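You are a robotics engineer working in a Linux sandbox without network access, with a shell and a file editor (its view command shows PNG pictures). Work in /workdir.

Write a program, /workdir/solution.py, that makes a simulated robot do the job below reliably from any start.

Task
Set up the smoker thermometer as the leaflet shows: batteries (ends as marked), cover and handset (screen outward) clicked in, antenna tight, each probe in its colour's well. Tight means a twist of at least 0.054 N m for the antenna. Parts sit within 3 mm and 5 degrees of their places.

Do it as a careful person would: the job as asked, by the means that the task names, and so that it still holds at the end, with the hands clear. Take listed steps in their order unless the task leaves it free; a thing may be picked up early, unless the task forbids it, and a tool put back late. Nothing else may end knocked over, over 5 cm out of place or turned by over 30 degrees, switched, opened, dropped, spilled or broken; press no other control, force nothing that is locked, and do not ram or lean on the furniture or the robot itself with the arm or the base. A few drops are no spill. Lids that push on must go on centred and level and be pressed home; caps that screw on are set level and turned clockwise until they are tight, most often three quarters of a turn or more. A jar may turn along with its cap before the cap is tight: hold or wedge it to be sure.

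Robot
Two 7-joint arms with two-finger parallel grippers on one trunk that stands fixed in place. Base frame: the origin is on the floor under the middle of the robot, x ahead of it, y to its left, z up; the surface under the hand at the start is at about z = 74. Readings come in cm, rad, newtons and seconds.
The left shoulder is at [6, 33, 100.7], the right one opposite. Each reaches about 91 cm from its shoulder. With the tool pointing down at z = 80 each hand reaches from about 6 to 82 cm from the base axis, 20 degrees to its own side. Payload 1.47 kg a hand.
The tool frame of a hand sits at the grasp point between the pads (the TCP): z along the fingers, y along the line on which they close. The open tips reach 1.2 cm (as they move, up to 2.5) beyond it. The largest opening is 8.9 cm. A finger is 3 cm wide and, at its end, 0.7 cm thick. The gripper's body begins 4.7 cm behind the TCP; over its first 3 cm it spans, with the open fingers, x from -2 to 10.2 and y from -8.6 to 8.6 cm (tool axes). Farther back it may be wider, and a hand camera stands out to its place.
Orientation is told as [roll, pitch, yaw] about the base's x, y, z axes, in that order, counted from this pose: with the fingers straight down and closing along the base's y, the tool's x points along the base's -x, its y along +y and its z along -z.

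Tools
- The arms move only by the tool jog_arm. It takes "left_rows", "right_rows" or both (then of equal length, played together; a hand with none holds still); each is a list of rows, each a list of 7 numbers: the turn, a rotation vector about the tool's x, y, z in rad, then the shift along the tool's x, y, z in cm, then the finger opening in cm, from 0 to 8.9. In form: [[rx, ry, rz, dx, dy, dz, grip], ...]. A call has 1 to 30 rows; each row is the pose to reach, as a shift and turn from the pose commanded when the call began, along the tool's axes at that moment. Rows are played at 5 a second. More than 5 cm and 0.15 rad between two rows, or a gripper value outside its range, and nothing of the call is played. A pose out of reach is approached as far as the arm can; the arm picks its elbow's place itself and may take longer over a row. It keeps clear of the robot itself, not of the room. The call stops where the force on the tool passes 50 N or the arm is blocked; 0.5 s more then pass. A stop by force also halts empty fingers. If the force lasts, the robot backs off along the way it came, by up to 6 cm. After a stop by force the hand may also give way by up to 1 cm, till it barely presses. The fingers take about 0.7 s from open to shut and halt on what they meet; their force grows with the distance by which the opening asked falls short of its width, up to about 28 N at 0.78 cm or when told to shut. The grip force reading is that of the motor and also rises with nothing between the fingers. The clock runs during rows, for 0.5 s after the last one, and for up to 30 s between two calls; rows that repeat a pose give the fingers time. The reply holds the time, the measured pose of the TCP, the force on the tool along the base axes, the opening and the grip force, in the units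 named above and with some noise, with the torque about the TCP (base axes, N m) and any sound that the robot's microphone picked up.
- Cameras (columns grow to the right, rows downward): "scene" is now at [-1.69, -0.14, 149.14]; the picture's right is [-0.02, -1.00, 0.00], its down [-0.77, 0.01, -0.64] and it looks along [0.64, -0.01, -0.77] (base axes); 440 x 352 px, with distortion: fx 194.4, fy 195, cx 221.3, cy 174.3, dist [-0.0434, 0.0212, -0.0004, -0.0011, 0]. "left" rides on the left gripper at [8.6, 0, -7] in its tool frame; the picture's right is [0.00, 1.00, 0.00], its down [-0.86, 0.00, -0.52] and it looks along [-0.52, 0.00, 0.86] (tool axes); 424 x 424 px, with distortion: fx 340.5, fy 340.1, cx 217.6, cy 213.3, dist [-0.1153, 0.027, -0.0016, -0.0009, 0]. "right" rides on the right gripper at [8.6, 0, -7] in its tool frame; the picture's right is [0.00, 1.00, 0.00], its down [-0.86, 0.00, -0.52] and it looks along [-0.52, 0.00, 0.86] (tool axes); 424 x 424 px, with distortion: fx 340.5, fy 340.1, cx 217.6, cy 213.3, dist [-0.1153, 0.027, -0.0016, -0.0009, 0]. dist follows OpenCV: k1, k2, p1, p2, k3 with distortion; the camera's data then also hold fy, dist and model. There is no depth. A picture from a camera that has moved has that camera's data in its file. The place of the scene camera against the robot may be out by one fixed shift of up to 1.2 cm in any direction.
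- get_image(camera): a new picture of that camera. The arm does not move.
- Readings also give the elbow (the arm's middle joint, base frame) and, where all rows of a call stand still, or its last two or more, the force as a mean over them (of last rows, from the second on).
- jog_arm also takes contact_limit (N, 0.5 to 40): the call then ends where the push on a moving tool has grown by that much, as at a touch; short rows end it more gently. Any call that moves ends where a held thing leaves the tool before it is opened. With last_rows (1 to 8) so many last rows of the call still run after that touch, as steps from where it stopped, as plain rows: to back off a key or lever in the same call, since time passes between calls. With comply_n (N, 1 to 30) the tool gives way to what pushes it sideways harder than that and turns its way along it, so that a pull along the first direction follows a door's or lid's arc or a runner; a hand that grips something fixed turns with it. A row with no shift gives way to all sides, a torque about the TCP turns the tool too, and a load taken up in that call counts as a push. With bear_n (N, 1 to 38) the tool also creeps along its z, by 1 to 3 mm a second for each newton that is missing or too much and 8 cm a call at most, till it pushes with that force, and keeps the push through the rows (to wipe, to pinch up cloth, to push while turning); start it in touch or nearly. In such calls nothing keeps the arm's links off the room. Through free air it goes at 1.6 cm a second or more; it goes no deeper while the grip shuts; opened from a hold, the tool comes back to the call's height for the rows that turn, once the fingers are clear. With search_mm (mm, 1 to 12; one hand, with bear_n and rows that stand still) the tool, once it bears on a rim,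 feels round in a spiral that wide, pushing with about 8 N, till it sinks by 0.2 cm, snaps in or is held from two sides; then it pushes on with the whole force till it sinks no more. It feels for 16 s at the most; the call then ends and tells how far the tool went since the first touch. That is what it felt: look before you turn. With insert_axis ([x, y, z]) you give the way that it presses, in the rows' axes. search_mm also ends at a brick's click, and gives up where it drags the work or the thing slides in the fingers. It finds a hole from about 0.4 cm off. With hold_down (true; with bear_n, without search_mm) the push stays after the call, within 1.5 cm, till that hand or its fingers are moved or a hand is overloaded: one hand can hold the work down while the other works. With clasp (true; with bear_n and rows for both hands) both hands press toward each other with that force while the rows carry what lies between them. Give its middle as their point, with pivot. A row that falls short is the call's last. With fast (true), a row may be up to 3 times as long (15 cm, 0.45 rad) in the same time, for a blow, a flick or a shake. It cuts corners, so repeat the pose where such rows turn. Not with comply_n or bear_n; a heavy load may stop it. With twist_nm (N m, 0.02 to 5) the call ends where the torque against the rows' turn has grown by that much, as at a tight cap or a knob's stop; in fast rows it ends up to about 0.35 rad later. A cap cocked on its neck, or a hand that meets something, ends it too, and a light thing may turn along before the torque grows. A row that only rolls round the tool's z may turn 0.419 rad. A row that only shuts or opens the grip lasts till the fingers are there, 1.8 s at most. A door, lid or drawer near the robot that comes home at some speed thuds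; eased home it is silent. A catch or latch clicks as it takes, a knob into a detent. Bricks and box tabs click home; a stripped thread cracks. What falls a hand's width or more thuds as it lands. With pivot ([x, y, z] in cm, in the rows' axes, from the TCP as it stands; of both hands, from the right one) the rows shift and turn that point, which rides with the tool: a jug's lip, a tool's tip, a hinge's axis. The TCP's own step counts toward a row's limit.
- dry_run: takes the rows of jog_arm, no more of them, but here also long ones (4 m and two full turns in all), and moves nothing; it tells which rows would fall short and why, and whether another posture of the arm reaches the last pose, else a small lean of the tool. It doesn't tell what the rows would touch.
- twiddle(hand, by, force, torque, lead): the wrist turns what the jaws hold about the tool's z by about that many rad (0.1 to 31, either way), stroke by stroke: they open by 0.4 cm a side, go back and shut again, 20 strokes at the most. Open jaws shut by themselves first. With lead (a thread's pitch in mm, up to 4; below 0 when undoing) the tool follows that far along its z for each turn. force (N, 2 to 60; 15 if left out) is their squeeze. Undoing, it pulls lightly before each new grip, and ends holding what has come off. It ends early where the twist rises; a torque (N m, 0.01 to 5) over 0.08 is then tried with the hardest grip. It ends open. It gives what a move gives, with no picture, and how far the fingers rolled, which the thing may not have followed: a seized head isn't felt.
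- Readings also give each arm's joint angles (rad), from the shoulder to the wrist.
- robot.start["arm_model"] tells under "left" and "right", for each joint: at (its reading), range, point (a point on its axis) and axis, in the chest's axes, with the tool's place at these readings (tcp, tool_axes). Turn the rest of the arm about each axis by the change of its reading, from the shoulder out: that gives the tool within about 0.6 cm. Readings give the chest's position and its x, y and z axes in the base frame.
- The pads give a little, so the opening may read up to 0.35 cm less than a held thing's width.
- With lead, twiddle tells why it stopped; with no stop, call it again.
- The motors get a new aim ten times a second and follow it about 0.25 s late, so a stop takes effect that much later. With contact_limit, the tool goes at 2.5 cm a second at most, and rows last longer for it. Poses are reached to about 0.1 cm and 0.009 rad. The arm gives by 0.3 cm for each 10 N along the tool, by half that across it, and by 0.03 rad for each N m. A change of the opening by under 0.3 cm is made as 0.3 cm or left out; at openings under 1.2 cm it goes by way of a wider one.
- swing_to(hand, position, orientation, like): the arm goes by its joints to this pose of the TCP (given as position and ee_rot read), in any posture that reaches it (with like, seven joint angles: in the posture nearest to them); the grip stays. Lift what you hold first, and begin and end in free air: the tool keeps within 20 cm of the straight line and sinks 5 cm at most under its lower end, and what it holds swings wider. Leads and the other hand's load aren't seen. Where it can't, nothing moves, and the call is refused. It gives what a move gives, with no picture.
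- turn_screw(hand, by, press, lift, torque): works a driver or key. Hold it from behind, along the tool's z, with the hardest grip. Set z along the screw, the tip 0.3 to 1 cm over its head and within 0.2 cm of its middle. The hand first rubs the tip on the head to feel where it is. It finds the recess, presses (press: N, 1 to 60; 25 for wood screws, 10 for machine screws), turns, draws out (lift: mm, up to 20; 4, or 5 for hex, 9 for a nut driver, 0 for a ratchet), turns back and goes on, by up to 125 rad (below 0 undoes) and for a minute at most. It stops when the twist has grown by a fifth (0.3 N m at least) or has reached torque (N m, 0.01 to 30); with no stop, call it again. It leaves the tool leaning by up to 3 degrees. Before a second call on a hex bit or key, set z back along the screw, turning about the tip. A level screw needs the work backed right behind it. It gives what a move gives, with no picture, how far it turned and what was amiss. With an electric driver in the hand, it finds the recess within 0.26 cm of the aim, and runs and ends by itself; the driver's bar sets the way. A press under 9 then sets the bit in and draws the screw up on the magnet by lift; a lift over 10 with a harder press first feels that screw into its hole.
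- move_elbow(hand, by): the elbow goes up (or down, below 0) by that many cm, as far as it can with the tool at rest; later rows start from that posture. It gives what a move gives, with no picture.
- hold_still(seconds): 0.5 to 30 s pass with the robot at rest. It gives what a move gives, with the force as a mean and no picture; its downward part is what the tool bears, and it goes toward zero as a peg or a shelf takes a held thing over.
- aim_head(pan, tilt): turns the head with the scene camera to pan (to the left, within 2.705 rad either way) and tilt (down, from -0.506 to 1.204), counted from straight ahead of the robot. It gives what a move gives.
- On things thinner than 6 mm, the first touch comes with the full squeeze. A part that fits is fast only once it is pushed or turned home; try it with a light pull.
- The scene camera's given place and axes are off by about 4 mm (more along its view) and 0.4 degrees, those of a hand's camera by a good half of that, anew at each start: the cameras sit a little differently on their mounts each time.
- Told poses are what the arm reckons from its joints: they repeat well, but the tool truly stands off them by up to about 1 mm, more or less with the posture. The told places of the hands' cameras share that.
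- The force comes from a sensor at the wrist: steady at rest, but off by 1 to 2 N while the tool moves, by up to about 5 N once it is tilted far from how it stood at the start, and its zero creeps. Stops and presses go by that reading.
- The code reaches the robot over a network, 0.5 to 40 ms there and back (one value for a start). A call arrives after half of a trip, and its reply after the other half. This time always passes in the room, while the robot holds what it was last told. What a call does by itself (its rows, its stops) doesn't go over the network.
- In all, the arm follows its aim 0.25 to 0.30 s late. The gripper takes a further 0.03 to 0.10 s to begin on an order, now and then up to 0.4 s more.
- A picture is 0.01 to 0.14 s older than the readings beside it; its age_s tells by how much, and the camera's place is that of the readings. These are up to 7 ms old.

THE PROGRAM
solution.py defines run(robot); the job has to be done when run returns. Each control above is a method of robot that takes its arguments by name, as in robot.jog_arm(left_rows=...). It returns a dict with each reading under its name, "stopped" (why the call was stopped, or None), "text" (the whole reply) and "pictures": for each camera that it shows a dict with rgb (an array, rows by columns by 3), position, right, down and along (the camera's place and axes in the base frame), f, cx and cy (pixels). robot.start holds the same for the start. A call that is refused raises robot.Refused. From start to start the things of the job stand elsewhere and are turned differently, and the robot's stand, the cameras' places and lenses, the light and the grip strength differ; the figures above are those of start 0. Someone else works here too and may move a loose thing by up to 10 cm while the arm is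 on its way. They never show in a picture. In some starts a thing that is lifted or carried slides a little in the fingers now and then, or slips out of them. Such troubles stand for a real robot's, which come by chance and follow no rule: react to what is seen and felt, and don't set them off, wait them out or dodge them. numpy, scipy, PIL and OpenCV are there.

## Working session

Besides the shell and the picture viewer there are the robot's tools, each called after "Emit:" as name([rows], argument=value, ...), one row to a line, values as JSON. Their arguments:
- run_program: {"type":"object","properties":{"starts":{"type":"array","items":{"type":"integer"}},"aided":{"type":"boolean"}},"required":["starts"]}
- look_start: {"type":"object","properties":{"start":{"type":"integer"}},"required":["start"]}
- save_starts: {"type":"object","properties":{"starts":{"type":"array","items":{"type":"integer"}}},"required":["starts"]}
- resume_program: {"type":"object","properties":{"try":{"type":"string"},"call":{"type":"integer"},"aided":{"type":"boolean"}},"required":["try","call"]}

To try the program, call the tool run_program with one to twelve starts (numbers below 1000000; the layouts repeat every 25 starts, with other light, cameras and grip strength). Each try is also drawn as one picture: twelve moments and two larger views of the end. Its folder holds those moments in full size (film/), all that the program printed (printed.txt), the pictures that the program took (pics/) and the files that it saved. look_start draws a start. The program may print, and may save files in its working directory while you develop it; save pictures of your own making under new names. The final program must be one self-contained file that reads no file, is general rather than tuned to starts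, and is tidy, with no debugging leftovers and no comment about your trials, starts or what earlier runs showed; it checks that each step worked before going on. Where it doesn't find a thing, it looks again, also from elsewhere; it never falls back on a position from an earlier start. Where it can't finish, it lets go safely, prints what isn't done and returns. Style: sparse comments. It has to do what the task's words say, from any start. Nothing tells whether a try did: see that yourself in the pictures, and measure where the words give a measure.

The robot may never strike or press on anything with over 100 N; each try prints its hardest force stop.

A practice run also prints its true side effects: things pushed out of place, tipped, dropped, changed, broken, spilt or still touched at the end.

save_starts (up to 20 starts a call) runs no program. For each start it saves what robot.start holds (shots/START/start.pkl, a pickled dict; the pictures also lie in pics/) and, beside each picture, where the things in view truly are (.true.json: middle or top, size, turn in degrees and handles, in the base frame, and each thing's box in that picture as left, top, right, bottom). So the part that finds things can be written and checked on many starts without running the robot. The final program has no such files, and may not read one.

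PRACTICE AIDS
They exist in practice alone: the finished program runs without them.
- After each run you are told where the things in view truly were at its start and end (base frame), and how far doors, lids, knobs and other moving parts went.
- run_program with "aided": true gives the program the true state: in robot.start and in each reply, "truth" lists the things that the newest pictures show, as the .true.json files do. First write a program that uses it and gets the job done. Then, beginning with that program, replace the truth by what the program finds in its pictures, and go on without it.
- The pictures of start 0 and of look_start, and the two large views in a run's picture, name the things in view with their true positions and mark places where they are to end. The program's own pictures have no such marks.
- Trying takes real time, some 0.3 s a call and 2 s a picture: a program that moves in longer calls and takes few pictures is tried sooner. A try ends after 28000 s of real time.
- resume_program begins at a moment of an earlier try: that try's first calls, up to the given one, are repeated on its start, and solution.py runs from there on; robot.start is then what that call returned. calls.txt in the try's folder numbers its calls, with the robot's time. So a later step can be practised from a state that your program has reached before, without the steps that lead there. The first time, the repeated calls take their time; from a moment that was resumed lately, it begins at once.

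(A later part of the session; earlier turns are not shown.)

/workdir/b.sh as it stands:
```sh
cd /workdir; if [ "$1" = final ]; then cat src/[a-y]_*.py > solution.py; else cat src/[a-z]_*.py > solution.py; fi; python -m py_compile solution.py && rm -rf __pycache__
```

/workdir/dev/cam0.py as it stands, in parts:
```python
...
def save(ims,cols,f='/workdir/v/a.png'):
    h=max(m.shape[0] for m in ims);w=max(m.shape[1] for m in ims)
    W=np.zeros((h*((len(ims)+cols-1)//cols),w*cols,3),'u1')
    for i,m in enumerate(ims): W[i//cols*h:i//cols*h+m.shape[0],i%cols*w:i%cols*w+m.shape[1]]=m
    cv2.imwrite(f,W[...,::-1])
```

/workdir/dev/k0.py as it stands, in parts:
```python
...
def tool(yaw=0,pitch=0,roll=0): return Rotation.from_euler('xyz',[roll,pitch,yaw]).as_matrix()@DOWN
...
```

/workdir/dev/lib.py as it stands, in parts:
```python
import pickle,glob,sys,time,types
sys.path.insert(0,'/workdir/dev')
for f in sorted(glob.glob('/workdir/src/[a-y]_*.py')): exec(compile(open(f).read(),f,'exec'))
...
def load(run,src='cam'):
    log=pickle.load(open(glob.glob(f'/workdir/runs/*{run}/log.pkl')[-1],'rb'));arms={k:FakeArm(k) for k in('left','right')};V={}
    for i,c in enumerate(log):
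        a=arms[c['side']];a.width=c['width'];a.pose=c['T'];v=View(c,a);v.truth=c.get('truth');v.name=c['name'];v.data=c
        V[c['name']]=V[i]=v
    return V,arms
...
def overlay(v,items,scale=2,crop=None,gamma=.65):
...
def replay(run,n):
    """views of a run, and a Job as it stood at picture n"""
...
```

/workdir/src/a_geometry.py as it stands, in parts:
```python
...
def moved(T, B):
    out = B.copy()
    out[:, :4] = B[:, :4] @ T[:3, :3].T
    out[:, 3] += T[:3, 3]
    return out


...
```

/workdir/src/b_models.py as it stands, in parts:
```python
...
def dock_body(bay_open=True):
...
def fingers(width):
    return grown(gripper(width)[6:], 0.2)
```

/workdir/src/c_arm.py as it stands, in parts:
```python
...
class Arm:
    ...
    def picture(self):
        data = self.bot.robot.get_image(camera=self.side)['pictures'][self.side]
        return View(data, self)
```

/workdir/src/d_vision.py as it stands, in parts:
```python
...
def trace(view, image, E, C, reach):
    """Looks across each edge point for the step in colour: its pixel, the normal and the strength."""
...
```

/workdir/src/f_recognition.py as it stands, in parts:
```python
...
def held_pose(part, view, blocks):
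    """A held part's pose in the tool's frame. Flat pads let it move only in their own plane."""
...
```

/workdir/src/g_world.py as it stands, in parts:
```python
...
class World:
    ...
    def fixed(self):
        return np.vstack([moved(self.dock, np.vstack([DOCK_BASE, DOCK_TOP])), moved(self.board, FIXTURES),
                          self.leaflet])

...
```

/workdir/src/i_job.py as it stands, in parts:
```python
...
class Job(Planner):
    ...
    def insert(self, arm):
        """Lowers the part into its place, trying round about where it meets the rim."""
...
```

```bash
cd /workdir && cat > tr.sh <<'E'
# tr.sh run t0 t1 [width]
awk -v a=$2 -v b=$3 '$1>=a && $1<=b' /workdir/runs/*$1/trace.txt | sed -e 's/  */ /g; s/\[ /[/g; s/ \]/]/g; s/jog_arm //; s/-0\.\([] ]\)/0\1/g; s/\([0-9]\)\.\([] ]\)/\1\2/g' | cut -c1-${4:-150}
E
grep -n -E '>install|!' runs/026_start0/trace.txt | cut -c1-120 | head -40; sh tr.sh 026_start0 50 150
```

```text
94:  80.5 >install battery
143: 120.3  !poke Trouble('the battery did not click in')
144: 120.3 !install Trouble('the battery did not click in')
146: 120.3 >install battery
204: 164.1 >install battery
225: 180.4    !line_up Slipped('the battery slipped')
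226: 180.4   !insert Slipped('the battery slipped')
227: 180.4  !bring Slipped('the battery slipped')
228: 180.4 !install Slipped('the battery slipped')
231: 181.6 >install battery
291: 229.4 >install battery
365: 278.8 >install cover
429: 315.6 >install antenna
508: 465.1 >install red probe
600: 539.6 !install Trouble('the red probe is not down in its well')
602: 539.6 >install red probe
615: 546.5   !pick Trouble('no way to grasp the red probe')
616: 546.5  !bring Trouble('no way to grasp the red probe')
617: 546.5 !install Trouble('no way to grasp the red probe')
619: 546.5 >install red probe
633: 553.4   !pick Trouble('no way to grasp the red probe')
634: 553.4  !bring Trouble('no way to grasp the red probe')
635: 553.4 !install Trouble('no way to grasp the red probe')
637: 553.4 >install red probe
651: 559.9   !pick Trouble('no way to grasp the red probe')
652: 559.9  !bring Trouble('no way to grasp the red probe')
653: 559.9 !install Trouble('no way to grasp the red probe')
655: 559.9 >install red probe
711: 612.5  !find Lost('the red probe is nowhere to be seen')
712: 612.5 !install Lost('the red probe is nowhere to be seen')
 51.6 . swing_to r p[55.68 -22.87 101.81] w8.88 F[0.2 0.3 -0.2] 
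 51.6 picture 15 right
 51.6 <inspect True T([63.62 -25.08 75.62] x[1 0 0] z[0 0 1])
 51.6 <find None T([63.62 -25.08 75.62] x[1 0 0] z[0 0 1])
 51.6 >find handset
 51.6 >inspect handset [55.1 -32.29 76]
 58.9 . swing_to r p[59.73 -29.44 92.85] w8.88 F[-0.3 -0.1 0.5] 
 58.9 picture 16 right
 61.3 . swing_to r p[47.98 -36.27 91.78] w8.88 F[-0.2 0.2 0.5] 
 61.3 picture 17 right
 61.3 <inspect True T([55.55 -34.23 75.74] x[-0.01 -0.18 0.98] z[-0.27 0.95 0.17])
 61.3 <find None T([55.55 -34.23 75.74] x[-0.01 -0.18 0.98] z[-0.27 0.95 0.17])
 61.3 >find antenna
 61.3 >inspect antenna [67.64 16.98 79.06] [T([67.64 16.98 75.16] x[1 0 0] z[0 0 1])]
 63.7 . swing_to r p[31.96 -44.6 106.78] w8.88 F[-0.2 0.1 0.4] 
 66.8 . swing_to l p[67.36 15.96 95.77] w8.88 F[0.6 0.6 0.1] 
 66.8 picture 18 left
 66.8 <inspect True T([67.75 17.14 75.05] x[1 0 0] z[0 0 1])
 66.8 <find None T([67.75 17.14 75.05] x[1 0 0] z[0 0 1])
 66.8 >find cover
 69.0 . swing_to l p[55.93 18.2 103.97] w8.88 F[0.5 0.4 0.1] 
 69.0 picture 19 left
 69.0 >inspect cover [57.02 27.79 76]
 70.2 . swing_to l p[56.79 22.32 91.8] w8.88 F[0.6 0.2 0.1] 
 70.2 picture 20 left
 72.1 . swing_to l p[56.81 35.1 91.06] w8.88 F[0.5 0.3 -0.4] 
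 72.1 picture 21 left
 72.1 <inspect True T([56.99 28 75.93] x[0.53 0.85 0] z[0.01 -0.01 1])
 72.1 <find None T([56.99 28 75.93] x[0.53 0.85 0] z[0.01 -0.01 1])
 72.1 >find battery
 72.1 >inspect battery [68.12 23.75 76]
 72.1 <inspect True T([68.6 24.18 76.09] x[0.08 0.07 -0.99] z[0.76 0.64 0.11])
 72.1 <find None T([68.6 24.18 76.09] x[0.08 0.07 -0.99] z[0.76 0.64 0.11])
 72.1 >find battery
 72.1 >inspect battery [47.62 14.41 76]
 74.4 . swing_to l p[47.4 13.19 92.68] w8.88 F[0.3 0 0.3] 
 74.4 picture 22 left
 80.5 . swing_to l p[40.31 14.14 91.05] w8.88 F[0.8 0.2 0.5] 
 80.5 picture 23 left
 80.5 <inspect True T([46.43 14.4 75.56] x[0.4 0.04 -0.91] z[-0.91 -0.09 -0.41])
 80.5 <find None T([46.43 14.4 75.56] x[0.4 0.04 -0.91] z[-0.91 -0.09 -0.41])
 80.5 >find battery
 80.5 >inspect battery [41.16 24.59 76]
 80.5 <inspect True T([40.57 23.99 74.66] x[0 -0.01 -1] z[-0.02 -1 0.01])
 80.5 <find None T([40.57 23.99 74.66] x[0 -0.01 -1] z[-0.02 -1 0.01])
 80.5 >install battery
 80.5 >bring battery
 80.5 >pick battery
 80.5 <plan_pick Choice(3.6 left T([68.67 24.24 78.37] x[-0.76 -0.65 0.03] z[-0.02 -0.02 -1]) open 2.9) 
 82.9 . l 1 p[40.31 14.15 91.05] w3.04 F[0.4 0.3 0.5] 
 82.9 >hover left T([68.67 24.24 78.37] x[-0.76 -0.65 0.03] z[-0.02 -0.02 -1])
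 85.1 . swing_to l p[68.82 24.35 89.37] w3.04 F[0.3 0.3 0.1] 
 86.2 . swing_to l p[68.89 24.36 84.34] w3.04 F[0.8 0.4 0.4] 
 86.2 picture 24 left
 86.2 >confirm battery view24
 86.2 <confirm None T([68.37 24.16 75.96] x[-0.01 -0.01 -1] z[0.77 0.64 -0.02])
 86.2 <plan_pick Choice(2.9 left T([68.4 24.19 78.04] x[-0.77 -0.64 0.02] z[-0.01 -0.01 -1]) open 2.9) 
 87.7 . l 1 p[68.9 24.37 84.38] w3.04 F[0.8 0.4 0.3] 
 89.2 . l 4 p[68.52 24.27 82.07] w3.04 F[0.5 0.1 0] 
 91.4 . l 8 3 p[68.44 24.17 79.21] w3.04 F[0.4 0.2 0] 
 93.1 . l 6 3 p[68.37 24.15 78] w3.04 F[0.3 0.1 0.3] 
 93.1 >take left battery grasp
 94.1 . l 1 p[68.36 24.16 78] w1.40 F[0 0.5 0.2] 
 95.9 . l 6 14 p[68.37 24.21 81.05] w1.40 F[0.5 0.7 -0.6] 
 95.9 >insert left
 95.9 >line_up left
 98.0 . swing_to l p[68.26 24.15 91.96] w1.40 F[0.6 0.1 -0.5] 
 104.4 . swing_to l p[61.93 4 93.22] w1.40 F[0.8 -0.1 0] 
 105.5 . swing_to l p[61.86 3.91 82.11] w1.40 F[0.2 0.1 -0.6] 
 105.5 picture 25 left
 105.5 <refit_dock None T([59.22 -0.45 75.2] x[1 -0.01 0] z[0 0 1])
 105.5 <held_pose T([0.48 0.1 2.26] x[-0.24 0 -0.97] z[-0.97 -0.01 0.24]) was T([0 0 2.08] x[0 0 -1] z[-1 0 0])
 107.5 . swing_to l p[61.85 4.12 82.42] w1.40 F[0.6 0.2 -0.3] 
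 107.5 picture 26 left
 107.5 <refit_dock None T([59.31 -0.44 75.2] x[1 -0.01 0] z[0 0 1])
 107.5 <held_pose T([0.49 0.12 2.26] x[-0.24 0 -0.97] z[-0.97 -0.01 0.24]) was T([0.48 0.1 2.26] x[-0.24 0 -0.97] z[-0.97 -0.01 0.24])
 107.5 <line_up T([61.94 4.12 79.95] x[0 0.97 -0.24] z[0 -0.24 -0.97]) 
 109.5 . l 3 p[61.97 4.14 81.38] w1.40 F[0.6 0.1 0] 
 110.4 . l 2 p[61.94 4.06 81.47] w1.40 F[0.5 0.3 -0.2] 
 112.8 . l 10 2.5 p[61.97 4.09 80.18] w1.40 F[0.3 0.5 0.5] stopped in row 9 (left hand): the force on the tool changed by as much as was asked; the co
 112.8 <height 0.78 
 112.8 <height 0.78 
 112.8 <insert True 
 112.8 <height 0.78 
 112.8 <bring left 
 112.8 >let_go left 0.50
 113.8 . l 1 p[61.97 4.09 80.17] w1.92 F[0.5 0 0.1] 
 115.2 . l 4 p[61.89 5.21 84.55] w1.92 F[0.7 0.2 0.1] 
 115.2 >poke battery 20
 115.2 <plan_poke Choice(0.5 left T([62.05 4.04 80.77] x[0.01 1 0] z[0 0 -1]) open 0.0) 
 116.1 . l 1 p[61.89 5.2 84.57] w0.00 F[0.4 0.3 0.2] 
 117.5 . l 4 p[62.12 4.01 81.99] w0.00 F[0.2 0 0.1] 
 119.0 . l 11 2.5 p[62.11 4.01 81.47] w0.00 F[0.8 0.3 0.5] stopped in row 5 (left hand): the force on the tool changed by as much as was asked; the co
 120.3 . l 4 p[62.06 4.02 85.45] w0.00 F[0.7 0 -0.1] 
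 120.3 !poke Trouble('the battery did not click in')
 120.3 !install Trouble('the battery did not click in')
 120.3 >recover battery the battery did not click in
 120.3 >install battery
 120.3 >find battery
 120.3 >inspect battery [62.08 4.76 77.87] [T([62.08 4.01 77.87] x[0 0 -1] z[0 -1 0])]
 121.3 . swing_to l p[62.1 3.98 90.44] w0.00 F[0.9 0 0.5] 
 122.8 . swing_to l p[59.15 0.2 93.65] w0.00 F[0.6 0.2 -0.2] 
 124.1 . l 1 p[59.15 0.2 93.66] w8.88 F[0.5 0.3 0] 
 124.1 picture 27 left
 125.8 . swing_to l p[65.54 11.28 92.93] w8.88 F[0.7 0.3 -0.1] 
 125.8 picture 28 left
 125.8 <inspect True T([62.04 3.36 77.85] x[0 -0.36 -0.93] z[0.01 -0.93 0.36])
 125.8 <find None T([62.04 3.36 77.85] x[0 -0.36 -0.93] z[0.01 -0.93 0.36])
 125.8 >bring battery
 125.8 >pick battery
 125.8 <plan_pick Choice(5.4 left T([62.04 3.85 80.09] x[-0.01 0.97 -0.22] z[0 -0.22 -0.97]) open 2.0) 
 129.8 . l 1 p[65.52 11.27 92.92] w2.96 F[0.5 0.1 0.1] 
 129.8 >hover left T([62.04 3.85 80.09] x[-0.01 0.97 -0.22] z[0 -0.22 -0.97])
 131.2 . swing_to l p[62.11 5.22 85.95] w2.96 F[0.7 0.4 -0.1] 
 131.2 picture 29 left
 131.2 >confirm battery view29
 131.2 <confirm None T([62.08 3.35 77.85] x[0 -0.37 -0.93] z[0 -0.93 0.37])
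 131.2 <plan_pick Choice(5.2 left T([62.07 3.86 80.07] x[0 0.97 -0.24] z[0 -0.24 -0.97]) open 2.0) 
 133.9 . l 1 p[61.99 5.19 85.95] w1.96 F[0.4 0.5 0.2] 
 135.2 . l 4 p[62.11 4.78 83.98] w1.96 F[0.5 0.5 0.1] 
 137.4 . l 8 3 p[62 4.19 81.28] w1.96 F[0.6 0 0] 
 139.4 . l 7 3 p[62.08 3.88 80.02] w1.96 F[-0.7 0.4 0.8] 
 139.4 >take left battery grasp
 140.3 . l 1 p[62.08 3.88 80] w1.44 F[0.5 0.4 -0.1] 
 144.5 . l 18 14 p[62.16 3.87 89.08] w1.40 F[0.5 0.4 -0.2] 
 144.5 >insert left
 144.5 >line_up left
 145.8 . swing_to l p[62.09 3.71 82.33] w1.40 F[0.4 0.1 -0.2] 
 145.8 picture 30 left
 145.8 <refit_dock None T([59.25 -0.46 75.2] x[1 -0.01 0] z[0 0 1])
 145.8 <held_pose T([0.1 0.09 2.08] x[0.13 0 -0.99] z[-0.99 -0.01 -0.13]) was T([0.03 0 2.29] x[0.14 0 -0.99] z[-0.99 0 -0.14])
 145.8 <line_up T([61.9 3.65 79.7] x[0 0.99 0.13] z[0 0.13 -0.99]) 
 147.9 . l 4 p[61.86 3.65 81.17] w1.40 F[0.2 0.4 -0.1] 
 148.8 . l 2 p[61.96 3.65 81.17] w1.40 F[0.6 0.2 -0.3] 
```

```bash
cd /workdir && cat > dev/sh.py <<'E'
"""sh.py run cols scale n[:radius]...: pictures with the model overlay as known right after them"""
import sys;sys.path.insert(0,'/workdir/dev')
from lib import *
run=sys.argv[1];ims=[];sc=float(sys.argv[3])
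for a in sys.argv[4:]:
    n,_,what=a.partition(':');n=int(n);V,J=replay(run,n);v=V[n];items=[];c=None
    if what!='raw':
      items=[(dock_body(),J.dock,moved(v.tool,fingers(v.width)))] if J.dock is not None else []
      for p,(nm,pl,held,side) in zip(J.parts,v.data['parts']):
        if side==v.data['side']:
            try: H=held_pose(p,v,J.fixed());print(n,nm,H[:3,3],H[:3,2])
            except Trouble as e: H=held;print(n,e)
            items.append((p.body,v.tool@H,moved(v.tool,fingers(v.width))))
        elif pl is not None and not side: items.append((p.body,pl,J.fixed()))
    if what and what!='raw': u,w,r=map(int,what.split(','));m=overlay(v,items,sc*212/r,(np.array([u,w]),r),.8);m=cv2.resize(m,(int(424*sc),)*2)
    else: m=overlay(v,items,sc,None,.8)
    cv2.putText(m,str(n),(3,14),0,.55,(0,255,255),1);ims.append(m)
save(ims,int(sys.argv[2]))
E
python dev/sh.py 026_start0 3 1 24:212,230,110 25:212,230,110 26:212,230,110 27 29:212,230,110 30:212,230,110; python - <<'E'
import pickle,numpy as np
L=pickle.load(open('/workdir/runs/026_start0/log.pkl','rb'))
for n in (24,25,26,27,30,31,33,34):
    print(n,L[n]['T'][:3,3].round(2),[(t['centre'],t['yaw'],t['tilt']) for t in L[n]['truth'] if t['name']=='battery' and np.linalg.norm(t['centre']-L[n]['T'][:3,3])<18])
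E
```

```text
25 battery [0.484 0.101 2.258] [-0.97  -0.008  0.243]
26 battery [0.486 0.117 2.257] [-0.97  -0.012  0.242]
30 battery [0.102 0.085 2.084] [-0.991 -0.007 -0.132]
24 [68.89 24.36 84.34] [([68.5, 24.1, 75.9], 41.0, 11)]
25 [61.86  3.91 82.11] [([61.9, 3.8, 80.0], -90.0, 13)]
26 [61.85  4.12 82.42] [([61.8, 3.5, 80.4], -90.0, 19)]
27 [59.15  0.2  93.66] [([62.0, 3.4, 77.9], -90.0, 24)]
30 [62.09  3.71 82.33] [([62.1, 4.0, 80.3], -91.0, 9)]
31 [43.13 14.07 82.92] [([40.5, 23.8, 74.7], -90.0, 109), ([46.3, 14.3, 75.6], -172.0, 24)]
33 [47.75  9.1  91.83] [([49.9, 13.8, 75.9], 161.0, 129)]
34 [54.12 20.16 91.04] [([49.9, 13.8, 75.9], 161.0, 129)]
```

View /workdir/v/a.png

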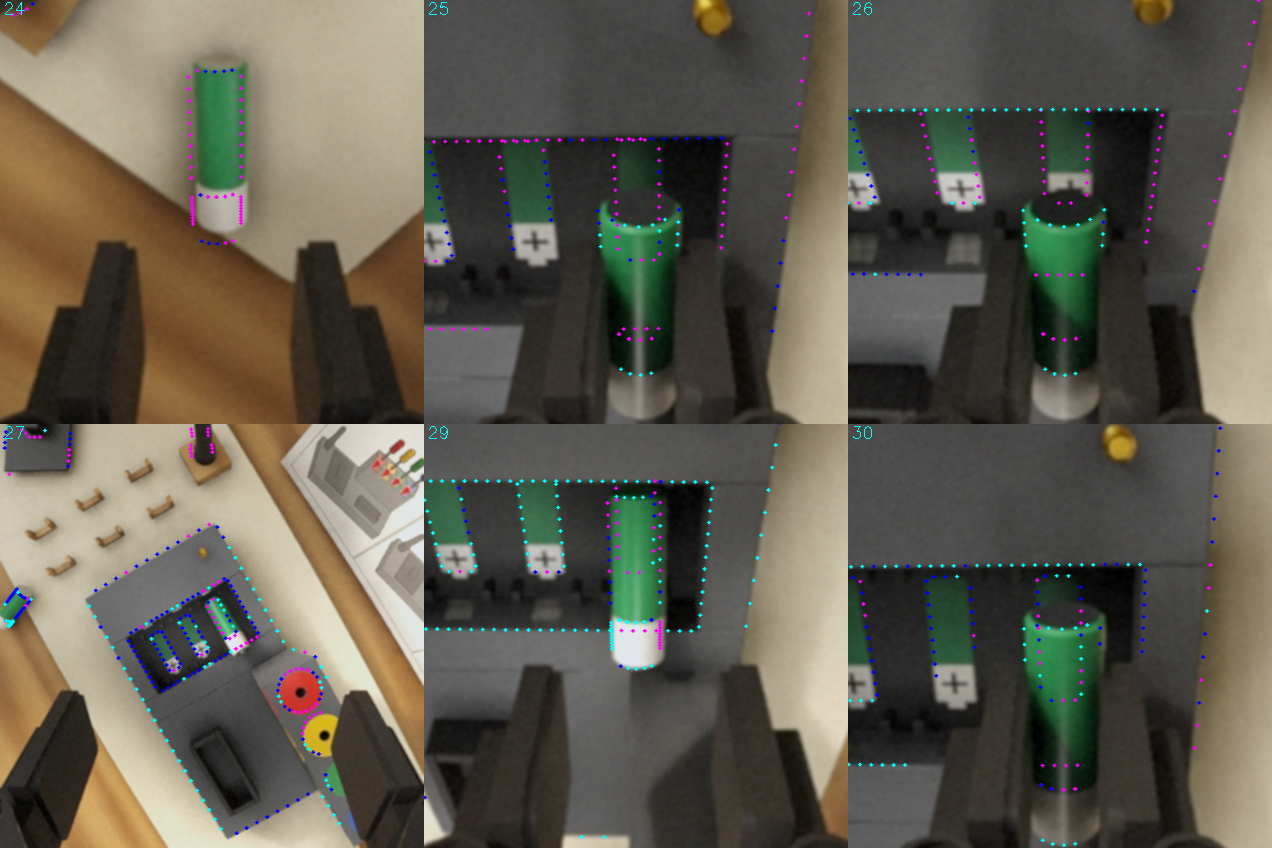

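```bash
cd /workdir && sh tr.sh 026_start0 150 316 125 | grep -v -E 'swing_to|picture|refit_dock|>line_up|>hover|>confirm|>bring|>insert|>pick|<bring' | head -150
```

```text
 151.3 . l 10 2.5 p[61.95 3.7 79.72] w1.40 F[0.6 0.5 -0.2] stopped in row 10 (left hand): the force on the tool changed by as
 151.3 <height 0.57 
 151.3 <height 0.57 
 151.3 <insert True 
 151.3 <height 0.57 
 151.3 >let_go left 0.50
 152.3 . l 1 p[61.97 3.69 79.84] w1.92 F[0.7 0.5 0.1] 
 153.7 . l 4 p[61.93 3.06 84.27] w1.92 F[0.3 0.3 -0.2] 
 153.7 >poke battery 20
 153.7 <plan_poke Choice(0.5 left T([61.98 4.02 80.77] x[0.01 1 0] z[0 0 -1]) open 0.0) 
 154.6 . l 1 p[61.93 3.06 84.27] w0.00 F[0.7 0.1 0.1] 
 156.0 . l 4 p[62.02 4.05 81.98] w0.00 F[0.1 0.4 0] 
 158.2 . l 11 2.5 p[62.03 4 80.72] w0.00 F[0.8 0.3 0.3] stopped in row 9 (left hand): the force on the tool changed by as muc
 158.2 >press left 20 0.80
 159.4 . l 3 p[61.98 4 80.69] w0.00 F[0.4 0.7 3.7] 
 160.6 . l 3 p[61.94 4.02 80.58] w0.00 F[0.9 0.3 7.2] 
 161.8 . l 3 p[61.87 4.01 80.18] w0.00 F[1.1 -0.8 6.9] heard: snap
 162.7 . l 2 p[61.87 4 80.2] w0.00 F[1 0.2 1.4] 
 162.7 <press True 
 164.1 . l 4 p[61.91 3.99 84.14] w0.00 F[0.6 0.7 -0.1] 
 164.1 >install battery
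 164.1 <plan_pick Choice(3.7 left T([45.59 14.33 77.46] x[0.91 0.09 0.41] z[0.4 0.04 -0.91]) open 2.9) 
 167.6 <confirm None T([46.45 14.28 75.5] x[0.38 0.04 -0.92] z[-0.92 -0.11 -0.39])
 167.6 <plan_pick Choice(3.6 left T([45.9 14.21 77.72] x[0.96 0.11 0.25] z[0.25 0.03 -0.97]) open 2.9) 
 169.8 . l 1 p[43.18 14.08 82.94] w2.88 F[0.4 -0.1 0.4] 
 171.1 . l 4 p[44.93 14.08 81.61] w2.88 F[0.1 0.2 0.3] 
 173.3 . l 8 3 p[45.55 14.25 78.83] w2.88 F[0.3 0.2 0.3] 
 175.1 . l 6 3 p[45.87 14.15 77.73] w2.88 F[0.3 0 0.5] 
 175.1 >take left battery grasp
 176.0 . l 1 p[45.87 14.15 77.82] w1.40 F[0.7 -0.2 0.8] 
 177.8 . l 6 14 p[45.92 14.22 80.76] w1.40 F[0.6 0 0.2] 
 180.4 . hold_still r p[32.01 -44.53 106.75] w8.88 F[0.4 0.2 0.2] 
 180.4 !line_up Slipped('the battery slipped')
 180.4 !insert Slipped('the battery slipped')
 180.4 !bring Slipped('the battery slipped')
 180.4 !install Slipped('the battery slipped')
 180.4 >recover battery the battery slipped
 181.6 . l 1 p[54.17 9.41 84.67] w3.00 F[0.8 0.1 -0.2] 
 181.6 >install battery
 181.6 >find battery
 184.3 . l 1 p[50.83 4.17 103.97] w8.88 F[0.4 0.3 0.2] 
 184.3 >inspect battery [50.7 13.6 76]
 187.8 <inspect True T([50.01 13.77 75.86] x[-0.01 0 -1] z[-0.95 0.33 0.01])
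 187.8 <find None T([50.01 13.77 75.86] x[-0.01 0 -1] z[-0.95 0.33 0.01])
 187.8 <plan_pick Choice(8.3 left T([49.26 14.03 78.29] x[0.89 -0.31 -0.32] z[-0.3 0.11 -0.95]) open 2.9) 
 194.5 . l 1 p[54.12 20.14 91.07] w3.00 F[0.2 -0.1 -0.2] 
 196.4 <confirm None T([50 13.76 75.92] x[0 0 -1] z[-0.94 0.33 -0.01])
 196.4 <plan_pick Choice(7.9 left T([49.21 14.04 78.34] x[0.9 -0.31 -0.3] z[-0.29 0.1 -0.95]) open 2.9) 
 200.5 . l 1 p[51.08 13.42 83.95] w3.00 F[0.7 0.1 -0.1] 
 201.7 . l 3 p[50.39 13.59 82.13] w3.00 F[0.7 0.3 0.2] 
 203.7 . l 7 3 p[49.55 14.03 79.51] w3.00 F[0.7 0 0.1] 
 205.6 . l 7 3 p[49.14 13.98 78.34] w3.00 F[0.3 0.3 -0.1] 
 205.6 >take left battery grasp
 206.8 . l 1 p[49.15 13.97 78.34] w1.44 F[0.3 0.2 0] 
 208.6 . l 6 14 p[49.17 14.02 81.31] w1.44 F[0.3 0.3 -0.1] 
 212.1 <held_pose T([1.55 0.1 2.01] x[-0.29 0 -0.96] z[-0.96 -0.01 0.29]) was T([1.54 0 2.04] x[-0.31 0 -0.95] z[-0.95 0 0.31
 212.1 <line_up T([56.56 3.16 80.03] x[0 0.96 -0.3] z[0 -0.3 -0.96]) 
 213.4 . l 3 p[56.56 3.19 81.5] w1.44 F[0.7 0.4 0.2] 
 214.3 . l 2 p[56.54 3.09 81.49] w1.44 F[0.4 0.6 0] 
 216.6 . l 10 2.5 p[56.58 3.2 80.18] w1.44 F[0.7 0.2 0.3] stopped in row 9 (left hand): the force on the tool changed by as m
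 216.6 <height 0.70 
 216.6 <height 0.70 
 216.6 <insert True 
 216.6 <height 0.70 
 216.6 >let_go left 0.50
 217.6 . l 1 p[56.58 3.2 80.19] w1.92 F[0.3 0.5 0.5] 
 218.9 . l 4 p[56.55 4.49 84.43] w1.92 F[0.4 0.2 0.1] 
 218.9 >poke battery 20
 218.9 <plan_poke Choice(0.5 left T([56.66 4.05 80.77] x[0.01 1 0] z[0 0 -1]) open 0.0) 
 219.9 . l 1 p[56.57 4.49 84.46] w0.00 F[0.4 0.3 0.1] 
 221.3 . l 4 p[56.71 4.03 82.03] w0.00 F[0.2 0.2 0.4] 
 223.6 . l 11 2.5 p[56.73 4.04 80.76] w0.00 F[0.3 0.3 0.8] stopped in row 9 (left hand): the force on the tool changed by as 
 223.6 >press left 20 0.84
 224.7 . l 3 p[56.71 4.04 80.74] w0.00 F[0.7 0.8 2.8] 
 225.9 . l 3 p[56.66 4.07 80.58] w0.00 F[0.5 0.3 7.2] 
 227.1 . l 3 p[56.6 4.05 80.17] w0.00 F[0.5 0.2 7.3] heard: snap
 228.0 . l 2 p[56.58 4.05 80.2] w0.00 F[-0.2 0.3 1.2] 
 228.0 <press True 
 229.4 . l 4 p[56.61 4.05 84.17] w0.00 F[0.4 0.4 0.1] 
 229.4 >install battery
 229.4 <plan_pick Choice(2.0 left T([40.57 24.01 76.74] x[0.02 1 -0.01] z[0 -0.01 -1]) open 2.9) 
 231.7 <confirm None T([40.54 23.79 74.73] x[0 0 -1] z[-0.01 -1 0])
 231.7 <plan_pick Choice(2.0 left T([40.54 23.79 76.8] x[0.01 1 0] z[0 0 -1]) open 2.9) 
 233.7 . l 1 p[40.58 24.09 82.73] w2.88 F[0.5 0.2 -0.2] 
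 234.9 . l 3 p[40.54 23.76 80.84] w2.88 F[0.3 0.1 0.2] 
 237.0 . l 8 3 p[40.53 23.79 77.98] w2.88 F[0.7 0.2 0.1] 
 238.8 . l 6 3 p[40.53 23.82 76.79] w2.88 F[0.9 0.4 0.3] 
 238.8 >take left battery grasp
 240.0 . l 1 p[40.54 23.83 76.8] w1.44 F[0.9 0.3 0.5] 
 241.7 . l 6 14 p[40.55 23.84 79.83] w1.44 F[0.5 0.5 0] 
 243.7 <held_pose T([0.69 0.11 2.05] x[-0.26 0 -0.97] z[-0.97 -0.01 0.26]) was T([0 0 2.08] x[0 0 -1] z[-1 0 0])
 245.5 <held_pose T([0.09 0.11 1.93] x[-0.01 0 -1] z[-1 -0.01 0.01]) was T([0.69 0.11 2.05] x[-0.26 0 -0.97] z[-0.97 -0.01 0.
 247.6 <held_pose T([0.12 0.12 1.91] x[-0.01 0 -1] z[-1 -0.01 0.01]) was T([0.09 0.11 1.93] x[-0.01 0 -1] z[-1 -0.01 0.01])
 247.6 <line_up T([59.22 3.82 79.55] x[0 1 -0.01] z[0 -0.01 -1]) 
 249.9 . l 3 p[59.22 3.84 80.99] w1.44 F[0.7 0.5 -0.2] 
 250.9 . l 2 p[59.24 3.83 81.03] w1.44 F[0.7 0.4 -0.1] 
 252.3 . l 10 2.5 p[59.27 3.88 80.67] w1.44 F[0.5 0.5 0] stopped in row 4 (left hand): the force on the tool changed by as mu
 252.3 <height 1.67 
 252.3 <height 1.67 
 253.2 . l 2 p[59.23 3.84 81.35] w1.44 F[0.6 0.2 -0.1] 
 254.2 . l 2 p[59.25 3.61 81] w1.44 F[0.7 0.1 -0.2] 
 255.2 . l 2 p[59.24 3.63 81] w1.44 F[0.5 0.1 -0.1] 
 256.4 . l 10 2.5 p[59.21 3.78 80.74] w1.44 F[0.8 0.3 0.7] stopped in row 4 (left hand): the force on the tool changed by as 
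 256.4 <height 1.74 
 256.4 <height 1.74 
 257.4 . l 2 p[59.15 3.73 81.36] w1.44 F[0.8 0.8 -0.1] 
 258.4 . l 2 p[59.25 3.99 81.01] w1.44 F[0.8 0.4 -0.1] 
 259.3 . l 2 p[59.24 3.98 81.01] w1.44 F[0.7 0.1 -0.2] 
 261.5 . l 10 2.5 p[59.22 4.07 79.82] w1.44 F[0.9 0.5 -0.3] stopped in row 8 (left hand): the force on the tool changed by as
 261.5 <height 0.82 
 261.5 <height 0.82 
 261.5 >press left 5 0.27
 262.7 . l 3 p[59.23 4.07 79.72] w1.44 F[0.9 0.9 2.8] 
 263.8 . l 3 p[59.22 4.07 79.67] w1.44 F[1.6 0.9 3.7] 
 265.0 . l 3 p[59.23 4.06 79.66] w1.44 F[-0.4 1.4 5.4] 
 266.0 . l 2 p[59.23 4.05 79.67] w1.44 F[1.1 0.7 0.4] 
 266.0 <press False 
 266.0 <height 0.67 
 266.0 <insert True 
 266.0 <height 0.67 
 266.0 >let_go left 0.50
 266.9 . l 1 p[59.23 4.04 79.67] w1.88 F[0.6 0 0.1] 
 268.3 . l 4 p[59.2 4.12 84.13] w1.88 F[0.6 0.3 0.2] 
 268.3 >poke battery 20
 268.3 <plan_poke Choice(0.4 left T([59.33 3.91 80.77] x[0.01 1 0] z[0 0 -1]) open 0.0) 
 269.3 . l 1 p[59.2 4.12 84.15] w0.00 F[0.7 0.1 0.1] 
 270.6 . l 4 p[59.36 3.92 82.04] w0.00 F[0.7 0.2 0.3] 
 272.9 . l 11 2.5 p[59.37 3.92 80.67] w0.00 F[0.6 0.4 0.8] stopped in row 9 (left hand): the force on the tool changed by as 
 272.9 >press left 20 0.75
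 274.1 . l 3 p[59.41 3.89 80.65] w0.00 F[0.6 1 4.5] 
 275.3 . l 3 p[59.24 3.88 80.42] w0.00 F[0.9 -1 5.7] 
 276.4 . l 3 p[59.3 3.9 80.17] w0.00 F[-0.3 0.3 8.3] heard: snap
 277.4 . l 2 p[59.3 3.91 80.2] w0.00 F[0.3 0.2 1] 
 277.4 <press True 
 278.8 . l 4 p[59.25 3.94 84.16] w0.00 F[0.7 0.4 -0.4] 
 278.8 >install cover
 278.8 <plan_pick Choice(1.5 left T([57.01 27.98 78.82] x[0.53 0.85 0] z[-0.01 0.01 -1]) open 3.8) 
 280.6 <confirm None T([57.01 27.96 75.95] x[0.53 0.85 0.01] z[0 -0.01 1])
 280.6 <plan_pick Choice(1.6 left T([57.01 27.93 78.85] x[0.53 0.85 0.01] z[0 0.01 -1]) open 3.8) 
 281.9 . l 1 p[57.07 27.99 84.8] w3.80 F[0.9 0.3 0.1] 
 283.1 . l 3 p[56.97 27.88 82.9] w3.80 F[0.8 0.3 -0.2] 
 285.3 . l 8 3 p[57.03 27.88 80] w3.80 F[0.8 0.2 0.2] 
 287.0 . l 6 3 p[57.04 27.96 78.85] w3.80 F[0.5 0.4 0.2] 
 287.0 >take left cover grasp
 288.2 . l 1 p[57.04 27.96 78.86] w1.40 F[0.4 0.1 0.6] 
 290.0 . l 6 14 p[57.04 27.96 81.91] w1.40 F[0.6 0.4 -0.1] 
 295.9 <held_pose T([-0.3 0.09 2.58] x[-1 -0.02 -0.08] z[0.08 0 -1]) was T([0 0 2.9] x[-1 0 0] z[0 0 -1])
 297.0 . l 2 p[59.01 3.99 82.9] w1.40 F[1 0.2 -0.2] 
 297.0 <held_pose T([-0.26 0.13 2.85] x[-1 -0.01 0.01] z[-0.01 0 -1]) was T([-0.3 0.09 2.58] x[-1 -0.02 -0.08] z[0.08 0 -1])
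 298.1 . l 2 p[58.97 3.95 83.15] w1.40 F[0.3 0 -0.2] 
```

```bash
cd /workdir && sh tr.sh 026_start0 316 541 135 | grep -v -E 'swing_to|refit_dock|>line_up|>hover|>confirm|>bring|>insert|>pick|<bring' | head -150
```

```text
 317.7 picture 46 left
 317.7 <confirm None T([67.76 17.13 75.08] x[1 0 0] z[0 0 1])
 317.7 <plan_pick Choice(0.5 left T([67.77 17.14 81.97] x[-0.98 -0.17 0] z[0 0 -1]) open 3.5) 
 319.8 . l 1 p[67.82 17.21 87.93] w3.48 F[0.8 0.2 0] 
 320.9 . l 3 p[67.75 17.11 85.99] w3.48 F[0.3 0.2 0.2] 
 323.1 . l 8 3 p[67.78 17.15 83.11] w3.48 F[0.4 0.4 -0.2] 
 324.9 . l 6 3 p[67.77 17.14 82.03] w3.48 F[0.5 0.2 0.2] 
 324.9 >take left antenna grasp
 325.8 . l 1 p[67.76 17.13 82.01] w1.28 F[0.7 0.2 0] 
 327.6 . l 6 14 p[67.75 17.16 85.04] w1.28 F[0.1 0.1 -0.1] 
 328.5 picture 47 left
 328.5 <held_pose T([0.01 0.04 6.86] x[-1 0 0] z[0 0 -1]) was T([0 0 6.89] x[-1 0 0] z[0 0 -1])
 328.5 <line_up T([63.1 9.22 85.34] x[-0.99 -0.17 0] z[0 0 -1]) 
 329.9 . l 3 p[63.06 9.26 86.18] w1.28 F[0.7 0.1 -0.2] 
 330.8 . l 2 p[63.18 9.17 86.27] w1.28 F[0.3 0.2 -0.1] 
 332.6 . l 7 2.5 p[63.2 9.25 85.58] w1.28 F[0.3 1.1 0.5] stopped in row 6 (left hand): the force on the tool changed by as much as was 
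 332.6 <height 0.74 
 332.6 <height 0.74 
 333.6 . l 2 p[63.16 9.15 86.25] w1.28 F[0.3 0.4 -0.2] 
 334.5 . l 2 p[63.29 9.29 86.22] w1.28 F[0.4 0.6 -0.3] 
 335.5 . l 2 p[63.32 9.22 86.31] w1.28 F[0.4 0.4 -0.3] 
 337.2 . l 7 2.5 p[63.33 9.28 85.59] w1.28 F[0.3 0.5 0] stopped in row 6 (left hand): the force on the tool changed by as much as was a
 337.2 <height 0.75 
 337.2 <height 0.75 
 337.2 >press left 5 0.25
 338.4 . l 3 p[63.34 9.29 85.58] w1.28 F[-0.9 0.8 2.7] 
 339.6 . l 3 p[63.22 9.27 85.19] w1.28 F[1 0.4 0.7] 
 340.6 . l 2 p[63.22 9.27 85.19] w1.28 F[1 0.1 0.5] 
 340.6 <press False 
 340.6 <height 0.35 
 340.6 <insert True 
 340.6 <height 0.35 
 340.6 >press left 5 0.50
 341.7 . l 3 p[63.22 9.27 85.19] w1.28 F[-0.3 0.7 3.2] 
 342.9 . l 3 p[63.2 9.27 85.19] w1.28 F[2.6 0.1 4.9] 
 343.9 . l 2 p[63.22 9.27 85.19] w1.28 F[1.2 0 0.3] 
 343.9 <press False 
 343.9 >let_go left 1.00
 344.8 . l 1 p[63.22 9.27 85.19] w2.28 F[0.5 0 0.1] 
 346.2 . l 4 p[63.18 9.29 89.7] w2.28 F[0.6 0.3 -0.4] 
 346.2 >screw antenna
 347.2 . l 1 p[63.17 9.29 89.71] w2.96 F[0.4 0.3 -0.2] 
 348.6 . l 4 p[63.18 9.23 91.45] w2.96 F[0.5 0.2 -0.1] 
 348.6 picture 48 left
 349.8 . l 3 p[63.14 9.45 89.87] w2.96 F[0.6 0.1 0.5] 
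 352.8 . l 12 3 p[63.12 9.34 85.41] w2.96 F[0.3 0.1 -0.2] 
 353.7 . l 2 p[63.12 9.43 85.43] w2.96 F[0.7 0 0.1] 
 422.4 . twiddle l p[63 9.42 85.19] w1.96 F[0.7 0.4 -0.2] 
 422.4 time_s: 422.4 | left_position: [63.0, 9.42, 85.19] | left_ee_rot: [0.011, 0.009, -0.356] | left_force: [0.7, 0.4, -0.2] | left_m
 455.4 . twiddle l p[62.95 9.37 85.04] w1.96 F[0.5 0.5 0.2] the twist at the wrist rose to the torque asked for 
 455.4 time_s: 455.4 | left_position: [62.95, 9.37, 85.04] | left_ee_rot: [0.014, -0.01, 1.368] | left_force: [0.5, 0.5, 0.2] | left_me
 455.4 >tighten left
 456.7 . hold_still r p[32.02 -44.53 106.75] w8.88 F[0.1 0.2 0.2] 
 456.7 <twist -0.01 
 457.6 . l 1 p[62.95 9.37 85.04] w1.28 F[0.6 0.3 0.2] 
 458.4 . l 1 p[62.95 9.37 85.04] w1.28 F[0.6 0.1 0.2] 
 459.7 . hold_still r p[32.02 -44.53 106.75] w8.88 F[0.2 0.1 0.3] 
 459.7 <twist -0.08 
 460.5 . l 1 p[62.93 9.36 85.04] w1.28 F[-0.2 0.3 0.1] 
 461.8 . hold_still r p[32.02 -44.53 106.75] w8.88 F[0.1 0.3 0] 
 461.8 <twist -0.17 
 462.8 . l 1 p[62.94 9.36 85.04] w2.16 F[0.3 0.4 -0.1] 
 462.8 <tighten True 
 463.6 . l 1 p[62.94 9.35 85.04] w2.56 F[0.2 0.4 0.2] 
 465.1 . l 5 p[62.99 9.32 90.59] w2.56 F[0.4 0.3 0] 
 465.1 >install red probe
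 465.1 <plan_pick Choice(2.7 right T([63.68 -21.04 87.57] x[0 -1 0] z[0 0 -1]) open 2.7) 
 470.4 . r 1 p[32.02 -44.53 106.75] w2.96 F[-0.1 0.1 -0.1] 
 473.2 picture 49 right
 473.2 <confirm None T([63.67 -21.09 75.64] x[1 0 0] z[0 0 1])
 473.2 <plan_pick Choice(2.0 right T([63.69 -21.06 87.54] x[0 -1 0] z[0 0 -1]) open 2.7) 
 475.1 . r 1 p[63.68 -21.01 93.56] w2.68 F[0.2 0 -0.2] 
 476.4 . r 4 p[63.7 -21.04 91.5] w2.68 F[-0.1 0.7 0.1] 
 478.4 . r 7 3 p[63.7 -21.06 88.74] w2.68 F[0.3 0.2 -0.1] 
 480.4 . r 7 3 p[63.66 -21.09 87.55] w2.68 F[-0.1 0.3 0] 
 480.4 >take right red probe grasp
 481.3 . r 1 p[63.65 -21.09 87.55] w1.48 F[-0.2 0.2 0] 
 486.1 . r 21 14 p[63.64 -21.14 98.09] w1.48 F[0.1 0.4 -0.2] 
 488.2 picture 50 right
 488.2 <held_pose T([-2.8 0.1 11.69] x[0.96 0 0.29] z[0.29 -0.01 -0.96]) was T([0 0 11.9] x[1 0 0] z[0 0 -1])
 490.8 picture 51 right
 490.8 <held_pose T([-3.05 -0.13 11.6] x[0.95 0 0.32] z[0.32 0.01 -0.95]) was T([-2.8 0.1 11.69] x[0.96 0 0.29] z[0.29 -0.01 -0.96])
 490.8 <line_up T([62.82 -1.28 88.86] x[0.62 -0.71 0.32] z[0.21 -0.25 -0.95]) 
 492.7 . r 3 p[62.82 -1.33 98.17] w1.48 F[0.2 0.4 0] 
 493.7 . r 2 p[62.83 -1.2 98.16] w1.48 F[0.1 0.5 0] 
 495.9 . r 8 2.5 p[62.85 -1.19 96.78] w1.48 F[0.5 0.2 -0.2] 
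 497.9 . r 16 3.5 p[62.93 -1.2 94.35] w1.48 F[1 0.4 0.3] stopped in row 8 (right hand): the force on the tool changed by as much as was
 497.9 <height 5.49 
 497.9 <height 5.49 
 497.9 >press right 5 5.49
 499.1 . r 3 p[62.94 -1.26 94.09] w1.48 F[2.7 0.7 1.1] 
 500.3 . r 3 p[62.95 -1.26 93.91] w1.48 F[3 0.6 1.8] 
 501.5 . r 3 p[62.98 -1.25 93.61] w1.48 F[3.1 1 1.6] 
 502.6 . r 3 p[63.04 -1.29 93.35] w1.48 F[3.1 0.4 1.9] 
 503.8 . r 3 p[63.09 -1.28 93.11] w1.48 F[3.5 0.2 1.8] 
 505.0 . r 3 p[63.19 -1.27 92.87] w1.48 F[3 0.6 1.7] 
 506.1 . r 3 p[63.29 -1.27 92.57] w1.48 F[3.6 0.6 2.4] 
 507.3 . r 3 p[63.34 -1.27 92.32] w1.48 F[4.3 0.5 1.6] 
 508.5 . r 3 p[63.43 -1.29 92.05] w1.48 F[3.7 0.7 2.4] 
 509.6 . r 3 p[63.5 -1.3 91.82] w1.48 F[3.6 0.8 2] 
 510.8 . r 3 p[63.59 -1.3 91.56] w1.48 F[4.1 0.4 2.4] 
 512.0 . r 3 p[63.66 -1.3 91.32] w1.48 F[3.9 0.4 2.3] 
 513.1 . r 3 p[63.75 -1.29 91.12] w1.48 F[4 0.5 1.7] 
 514.3 . r 3 p[63.9 -1.22 90.72] w1.48 F[3.1 0.2 1.7] 
 515.3 . r 2 p[63.94 -1.22 90.72] w1.48 F[1.7 0.4 0.7] 
 515.3 <press False 
 515.3 <height 1.86 
 515.3 <insert True 
 515.3 <height 1.86 
 515.3 <height 1.86 
 515.3 <height 1.86 
 515.3 >press right 6 1.86
 516.5 . r 3 p[63.96 -1.2 90.49] w1.48 F[3 0.9 1.6] 
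 517.6 . r 3 p[64.04 -1.26 90.26] w1.48 F[3.7 1.2 1.9] 
 518.8 . r 3 p[64.1 -1.28 90.03] w1.48 F[3.6 0.7 2] 
 520.0 . r 3 p[64.2 -1.27 89.81] w1.48 F[3.6 0.9 2.1] 
 521.1 . r 3 p[64.26 -1.26 89.6] w1.48 F[4.3 1 2.7] 
 522.3 . r 3 p[64.33 -1.25 89.31] w1.48 F[4.8 0.8 3.2] 
 523.5 . r 3 p[64.43 -1.28 89.02] w1.48 F[5.5 0.8 2.8] 
 524.6 . r 3 p[64.48 -1.23 88.93] w1.48 F[2.4 -0.6 6.2] 
 525.6 . r 2 p[64.51 -1.22 88.95] w1.48 F[1.1 0.2 1.2] 
 525.6 <press False 
 525.6 >let_go right 1.00
 526.6 . r 1 p[64.5 -1.22 88.93] w2.48 F[-0.2 0.3 -0.1] 
 528.0 . r 4 p[63.51 -0.11 93.15] w2.48 F[0.3 0.3 0] 
 528.0 >find red probe
 528.0 >inspect red probe [65.12 -1.82 87.44] [T([65.15 -1.85 76.99] x[1 0 0] z[0 0 1])]
 530.2 . r 1 p[60.31 0.74 104.27] w8.84 F[0.1 0.5 -0.3] 
 530.2 picture 52 right
 532.0 picture 53 right
 532.0 <inspect False None
 533.7 picture 54 right
 533.7 >inspect red probe [73.38 -13.15 76]
 535.2 picture 55 right
 539.6 picture 56 right
 539.6 <inspect True T([71.99 -22.99 73.69] x[0.01 0.08 -1] z[0.18 0.98 0.08])
 539.6 <find None T([71.99 -22.99 73.69] x[0.01 0.08 -1] z[0.18 0.98 0.08])
 539.6 !install Trouble('the red probe is not down in its well')
 539.6 >recover red probe the red probe is not down in its well
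 539.6 >install red probe
 539.6 >find red probe
 539.6 >inspect red probe [73.85 -12.75 74.54] [T([71.99 -22.99 73.69] x[0.01 0.08 -1] z[0.18 0.98 0.08])]
```

```bash
cd /workdir && python dev/sh.py 026_start0 3 1 49 50 51 42:212,230,150 43:212,230,150 47; python - <<'E'
import pickle,numpy as np
L=pickle.load(open('/workdir/runs/026_start0/log.pkl','rb'))
for n in (42,43,44,45,47,49,50,51):
    print(n,L[n]['T'][:3,3].round(2),L[n]['T'][:3,2].round(2),[(t['name'],t['centre'],t['yaw'],t['tilt']) for t in L[n]['truth'] if t['name'] in('red probe','antenna','battery cover') and np.linalg.norm(t['centre']-L[n]['T'][:3,3])<10])
E
```

```text
50 red probe [-2.799  0.1   11.694] [ 0.294 -0.006 -0.956]
51 red probe [-3.05  -0.132 11.602] [ 0.322  0.005 -0.947]
42 cover [-0.298  0.085  2.578] [ 0.079  0.    -0.997]
43 cover [-0.26   0.131  2.855] [-0.006 -0.001 -1.   ]
47 antenna [0.005 0.043 6.861] [-0.004 -0.001 -1.   ]
42 [59.39  3.84 83.26] [ 0. -0. -1.] [('battery cover', [59.4, 3.9, 80.7], -90.0, 1)]
43 [59.01  3.99 82.9 ] [-0.08 -0.   -1.  ] [('battery cover', [58.9, 4.0, 80.3], -89.0, 4)]
44 [58.97  3.95 83.15] [ 0. -0. -1.] [('battery cover', [59.0, 4.0, 80.6], -90.0, 1)]
45 [59.49  3.93 83.01] [-0.03 -0.   -1.  ] [('battery cover', [59.5, 3.9, 80.4], -90.0, 1)]
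47 [63.27  9.48 87.28] [-0. -0. -1.] [('antenna', [63.2, 9.4, 84.4], -91.0, 2)]
49 [ 63.7  -21.15  93.58] [-0. -0. -1.] []
50 [63.38 -1.86 99.02] [-0. -0. -1.] [('red probe', [63.4, -1.8, 93.1], -91.0, 0)]
51 [62.92 -1.23 99.3 ] [ 0.19 -0.22 -0.96] [('red probe', [64.1, -2.5, 93.6], -50.0, 17)]
```

View /workdir/v/a.png

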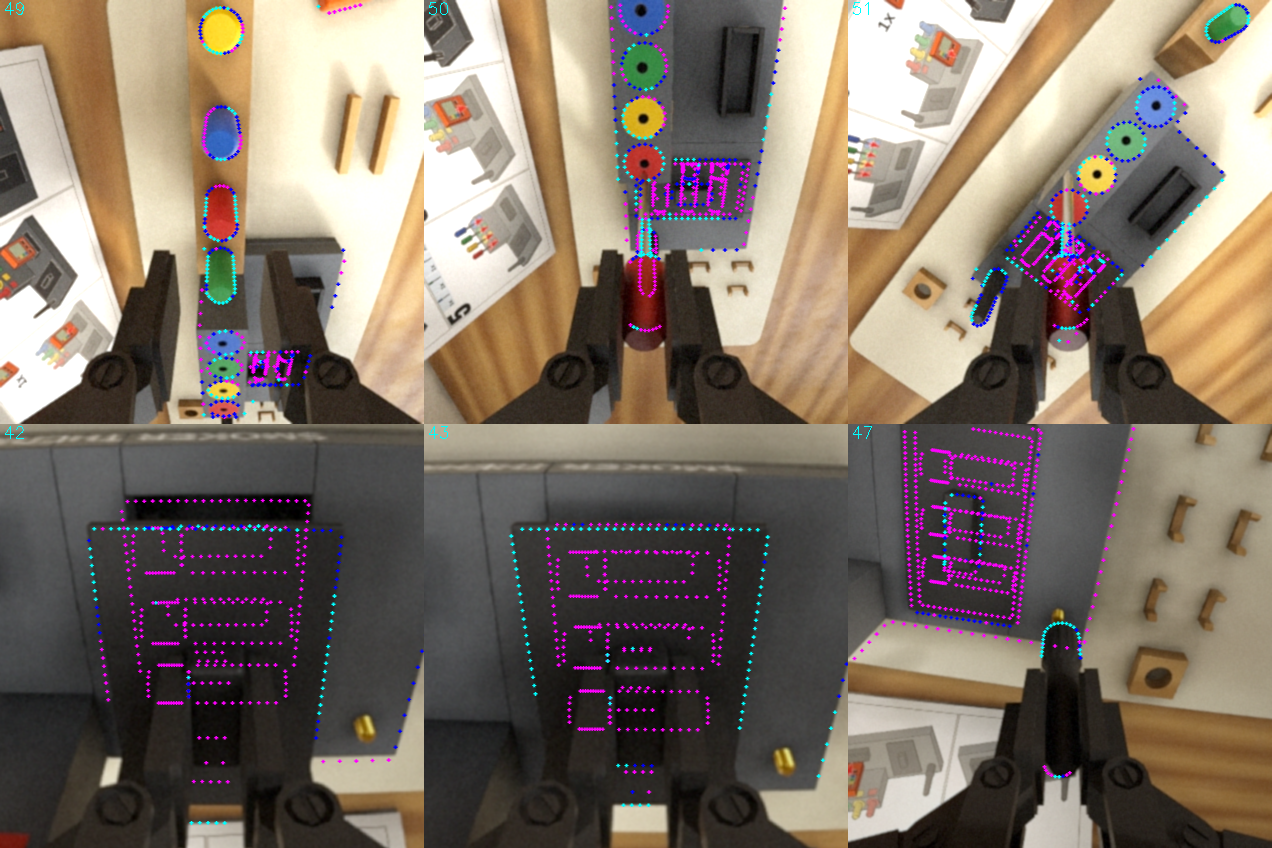

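```bash
cd /workdir && cat > src/y_tmp.py <<'E'


def held_pose(part, view, blocks):
    return part.held
_take = Job.take
def _take2(self, arm, part, grasp):
    _take(self, arm, part, grasp); arm.picture()
Job.take = _take2
E
sh b.sh
```

```text
(no output)
```

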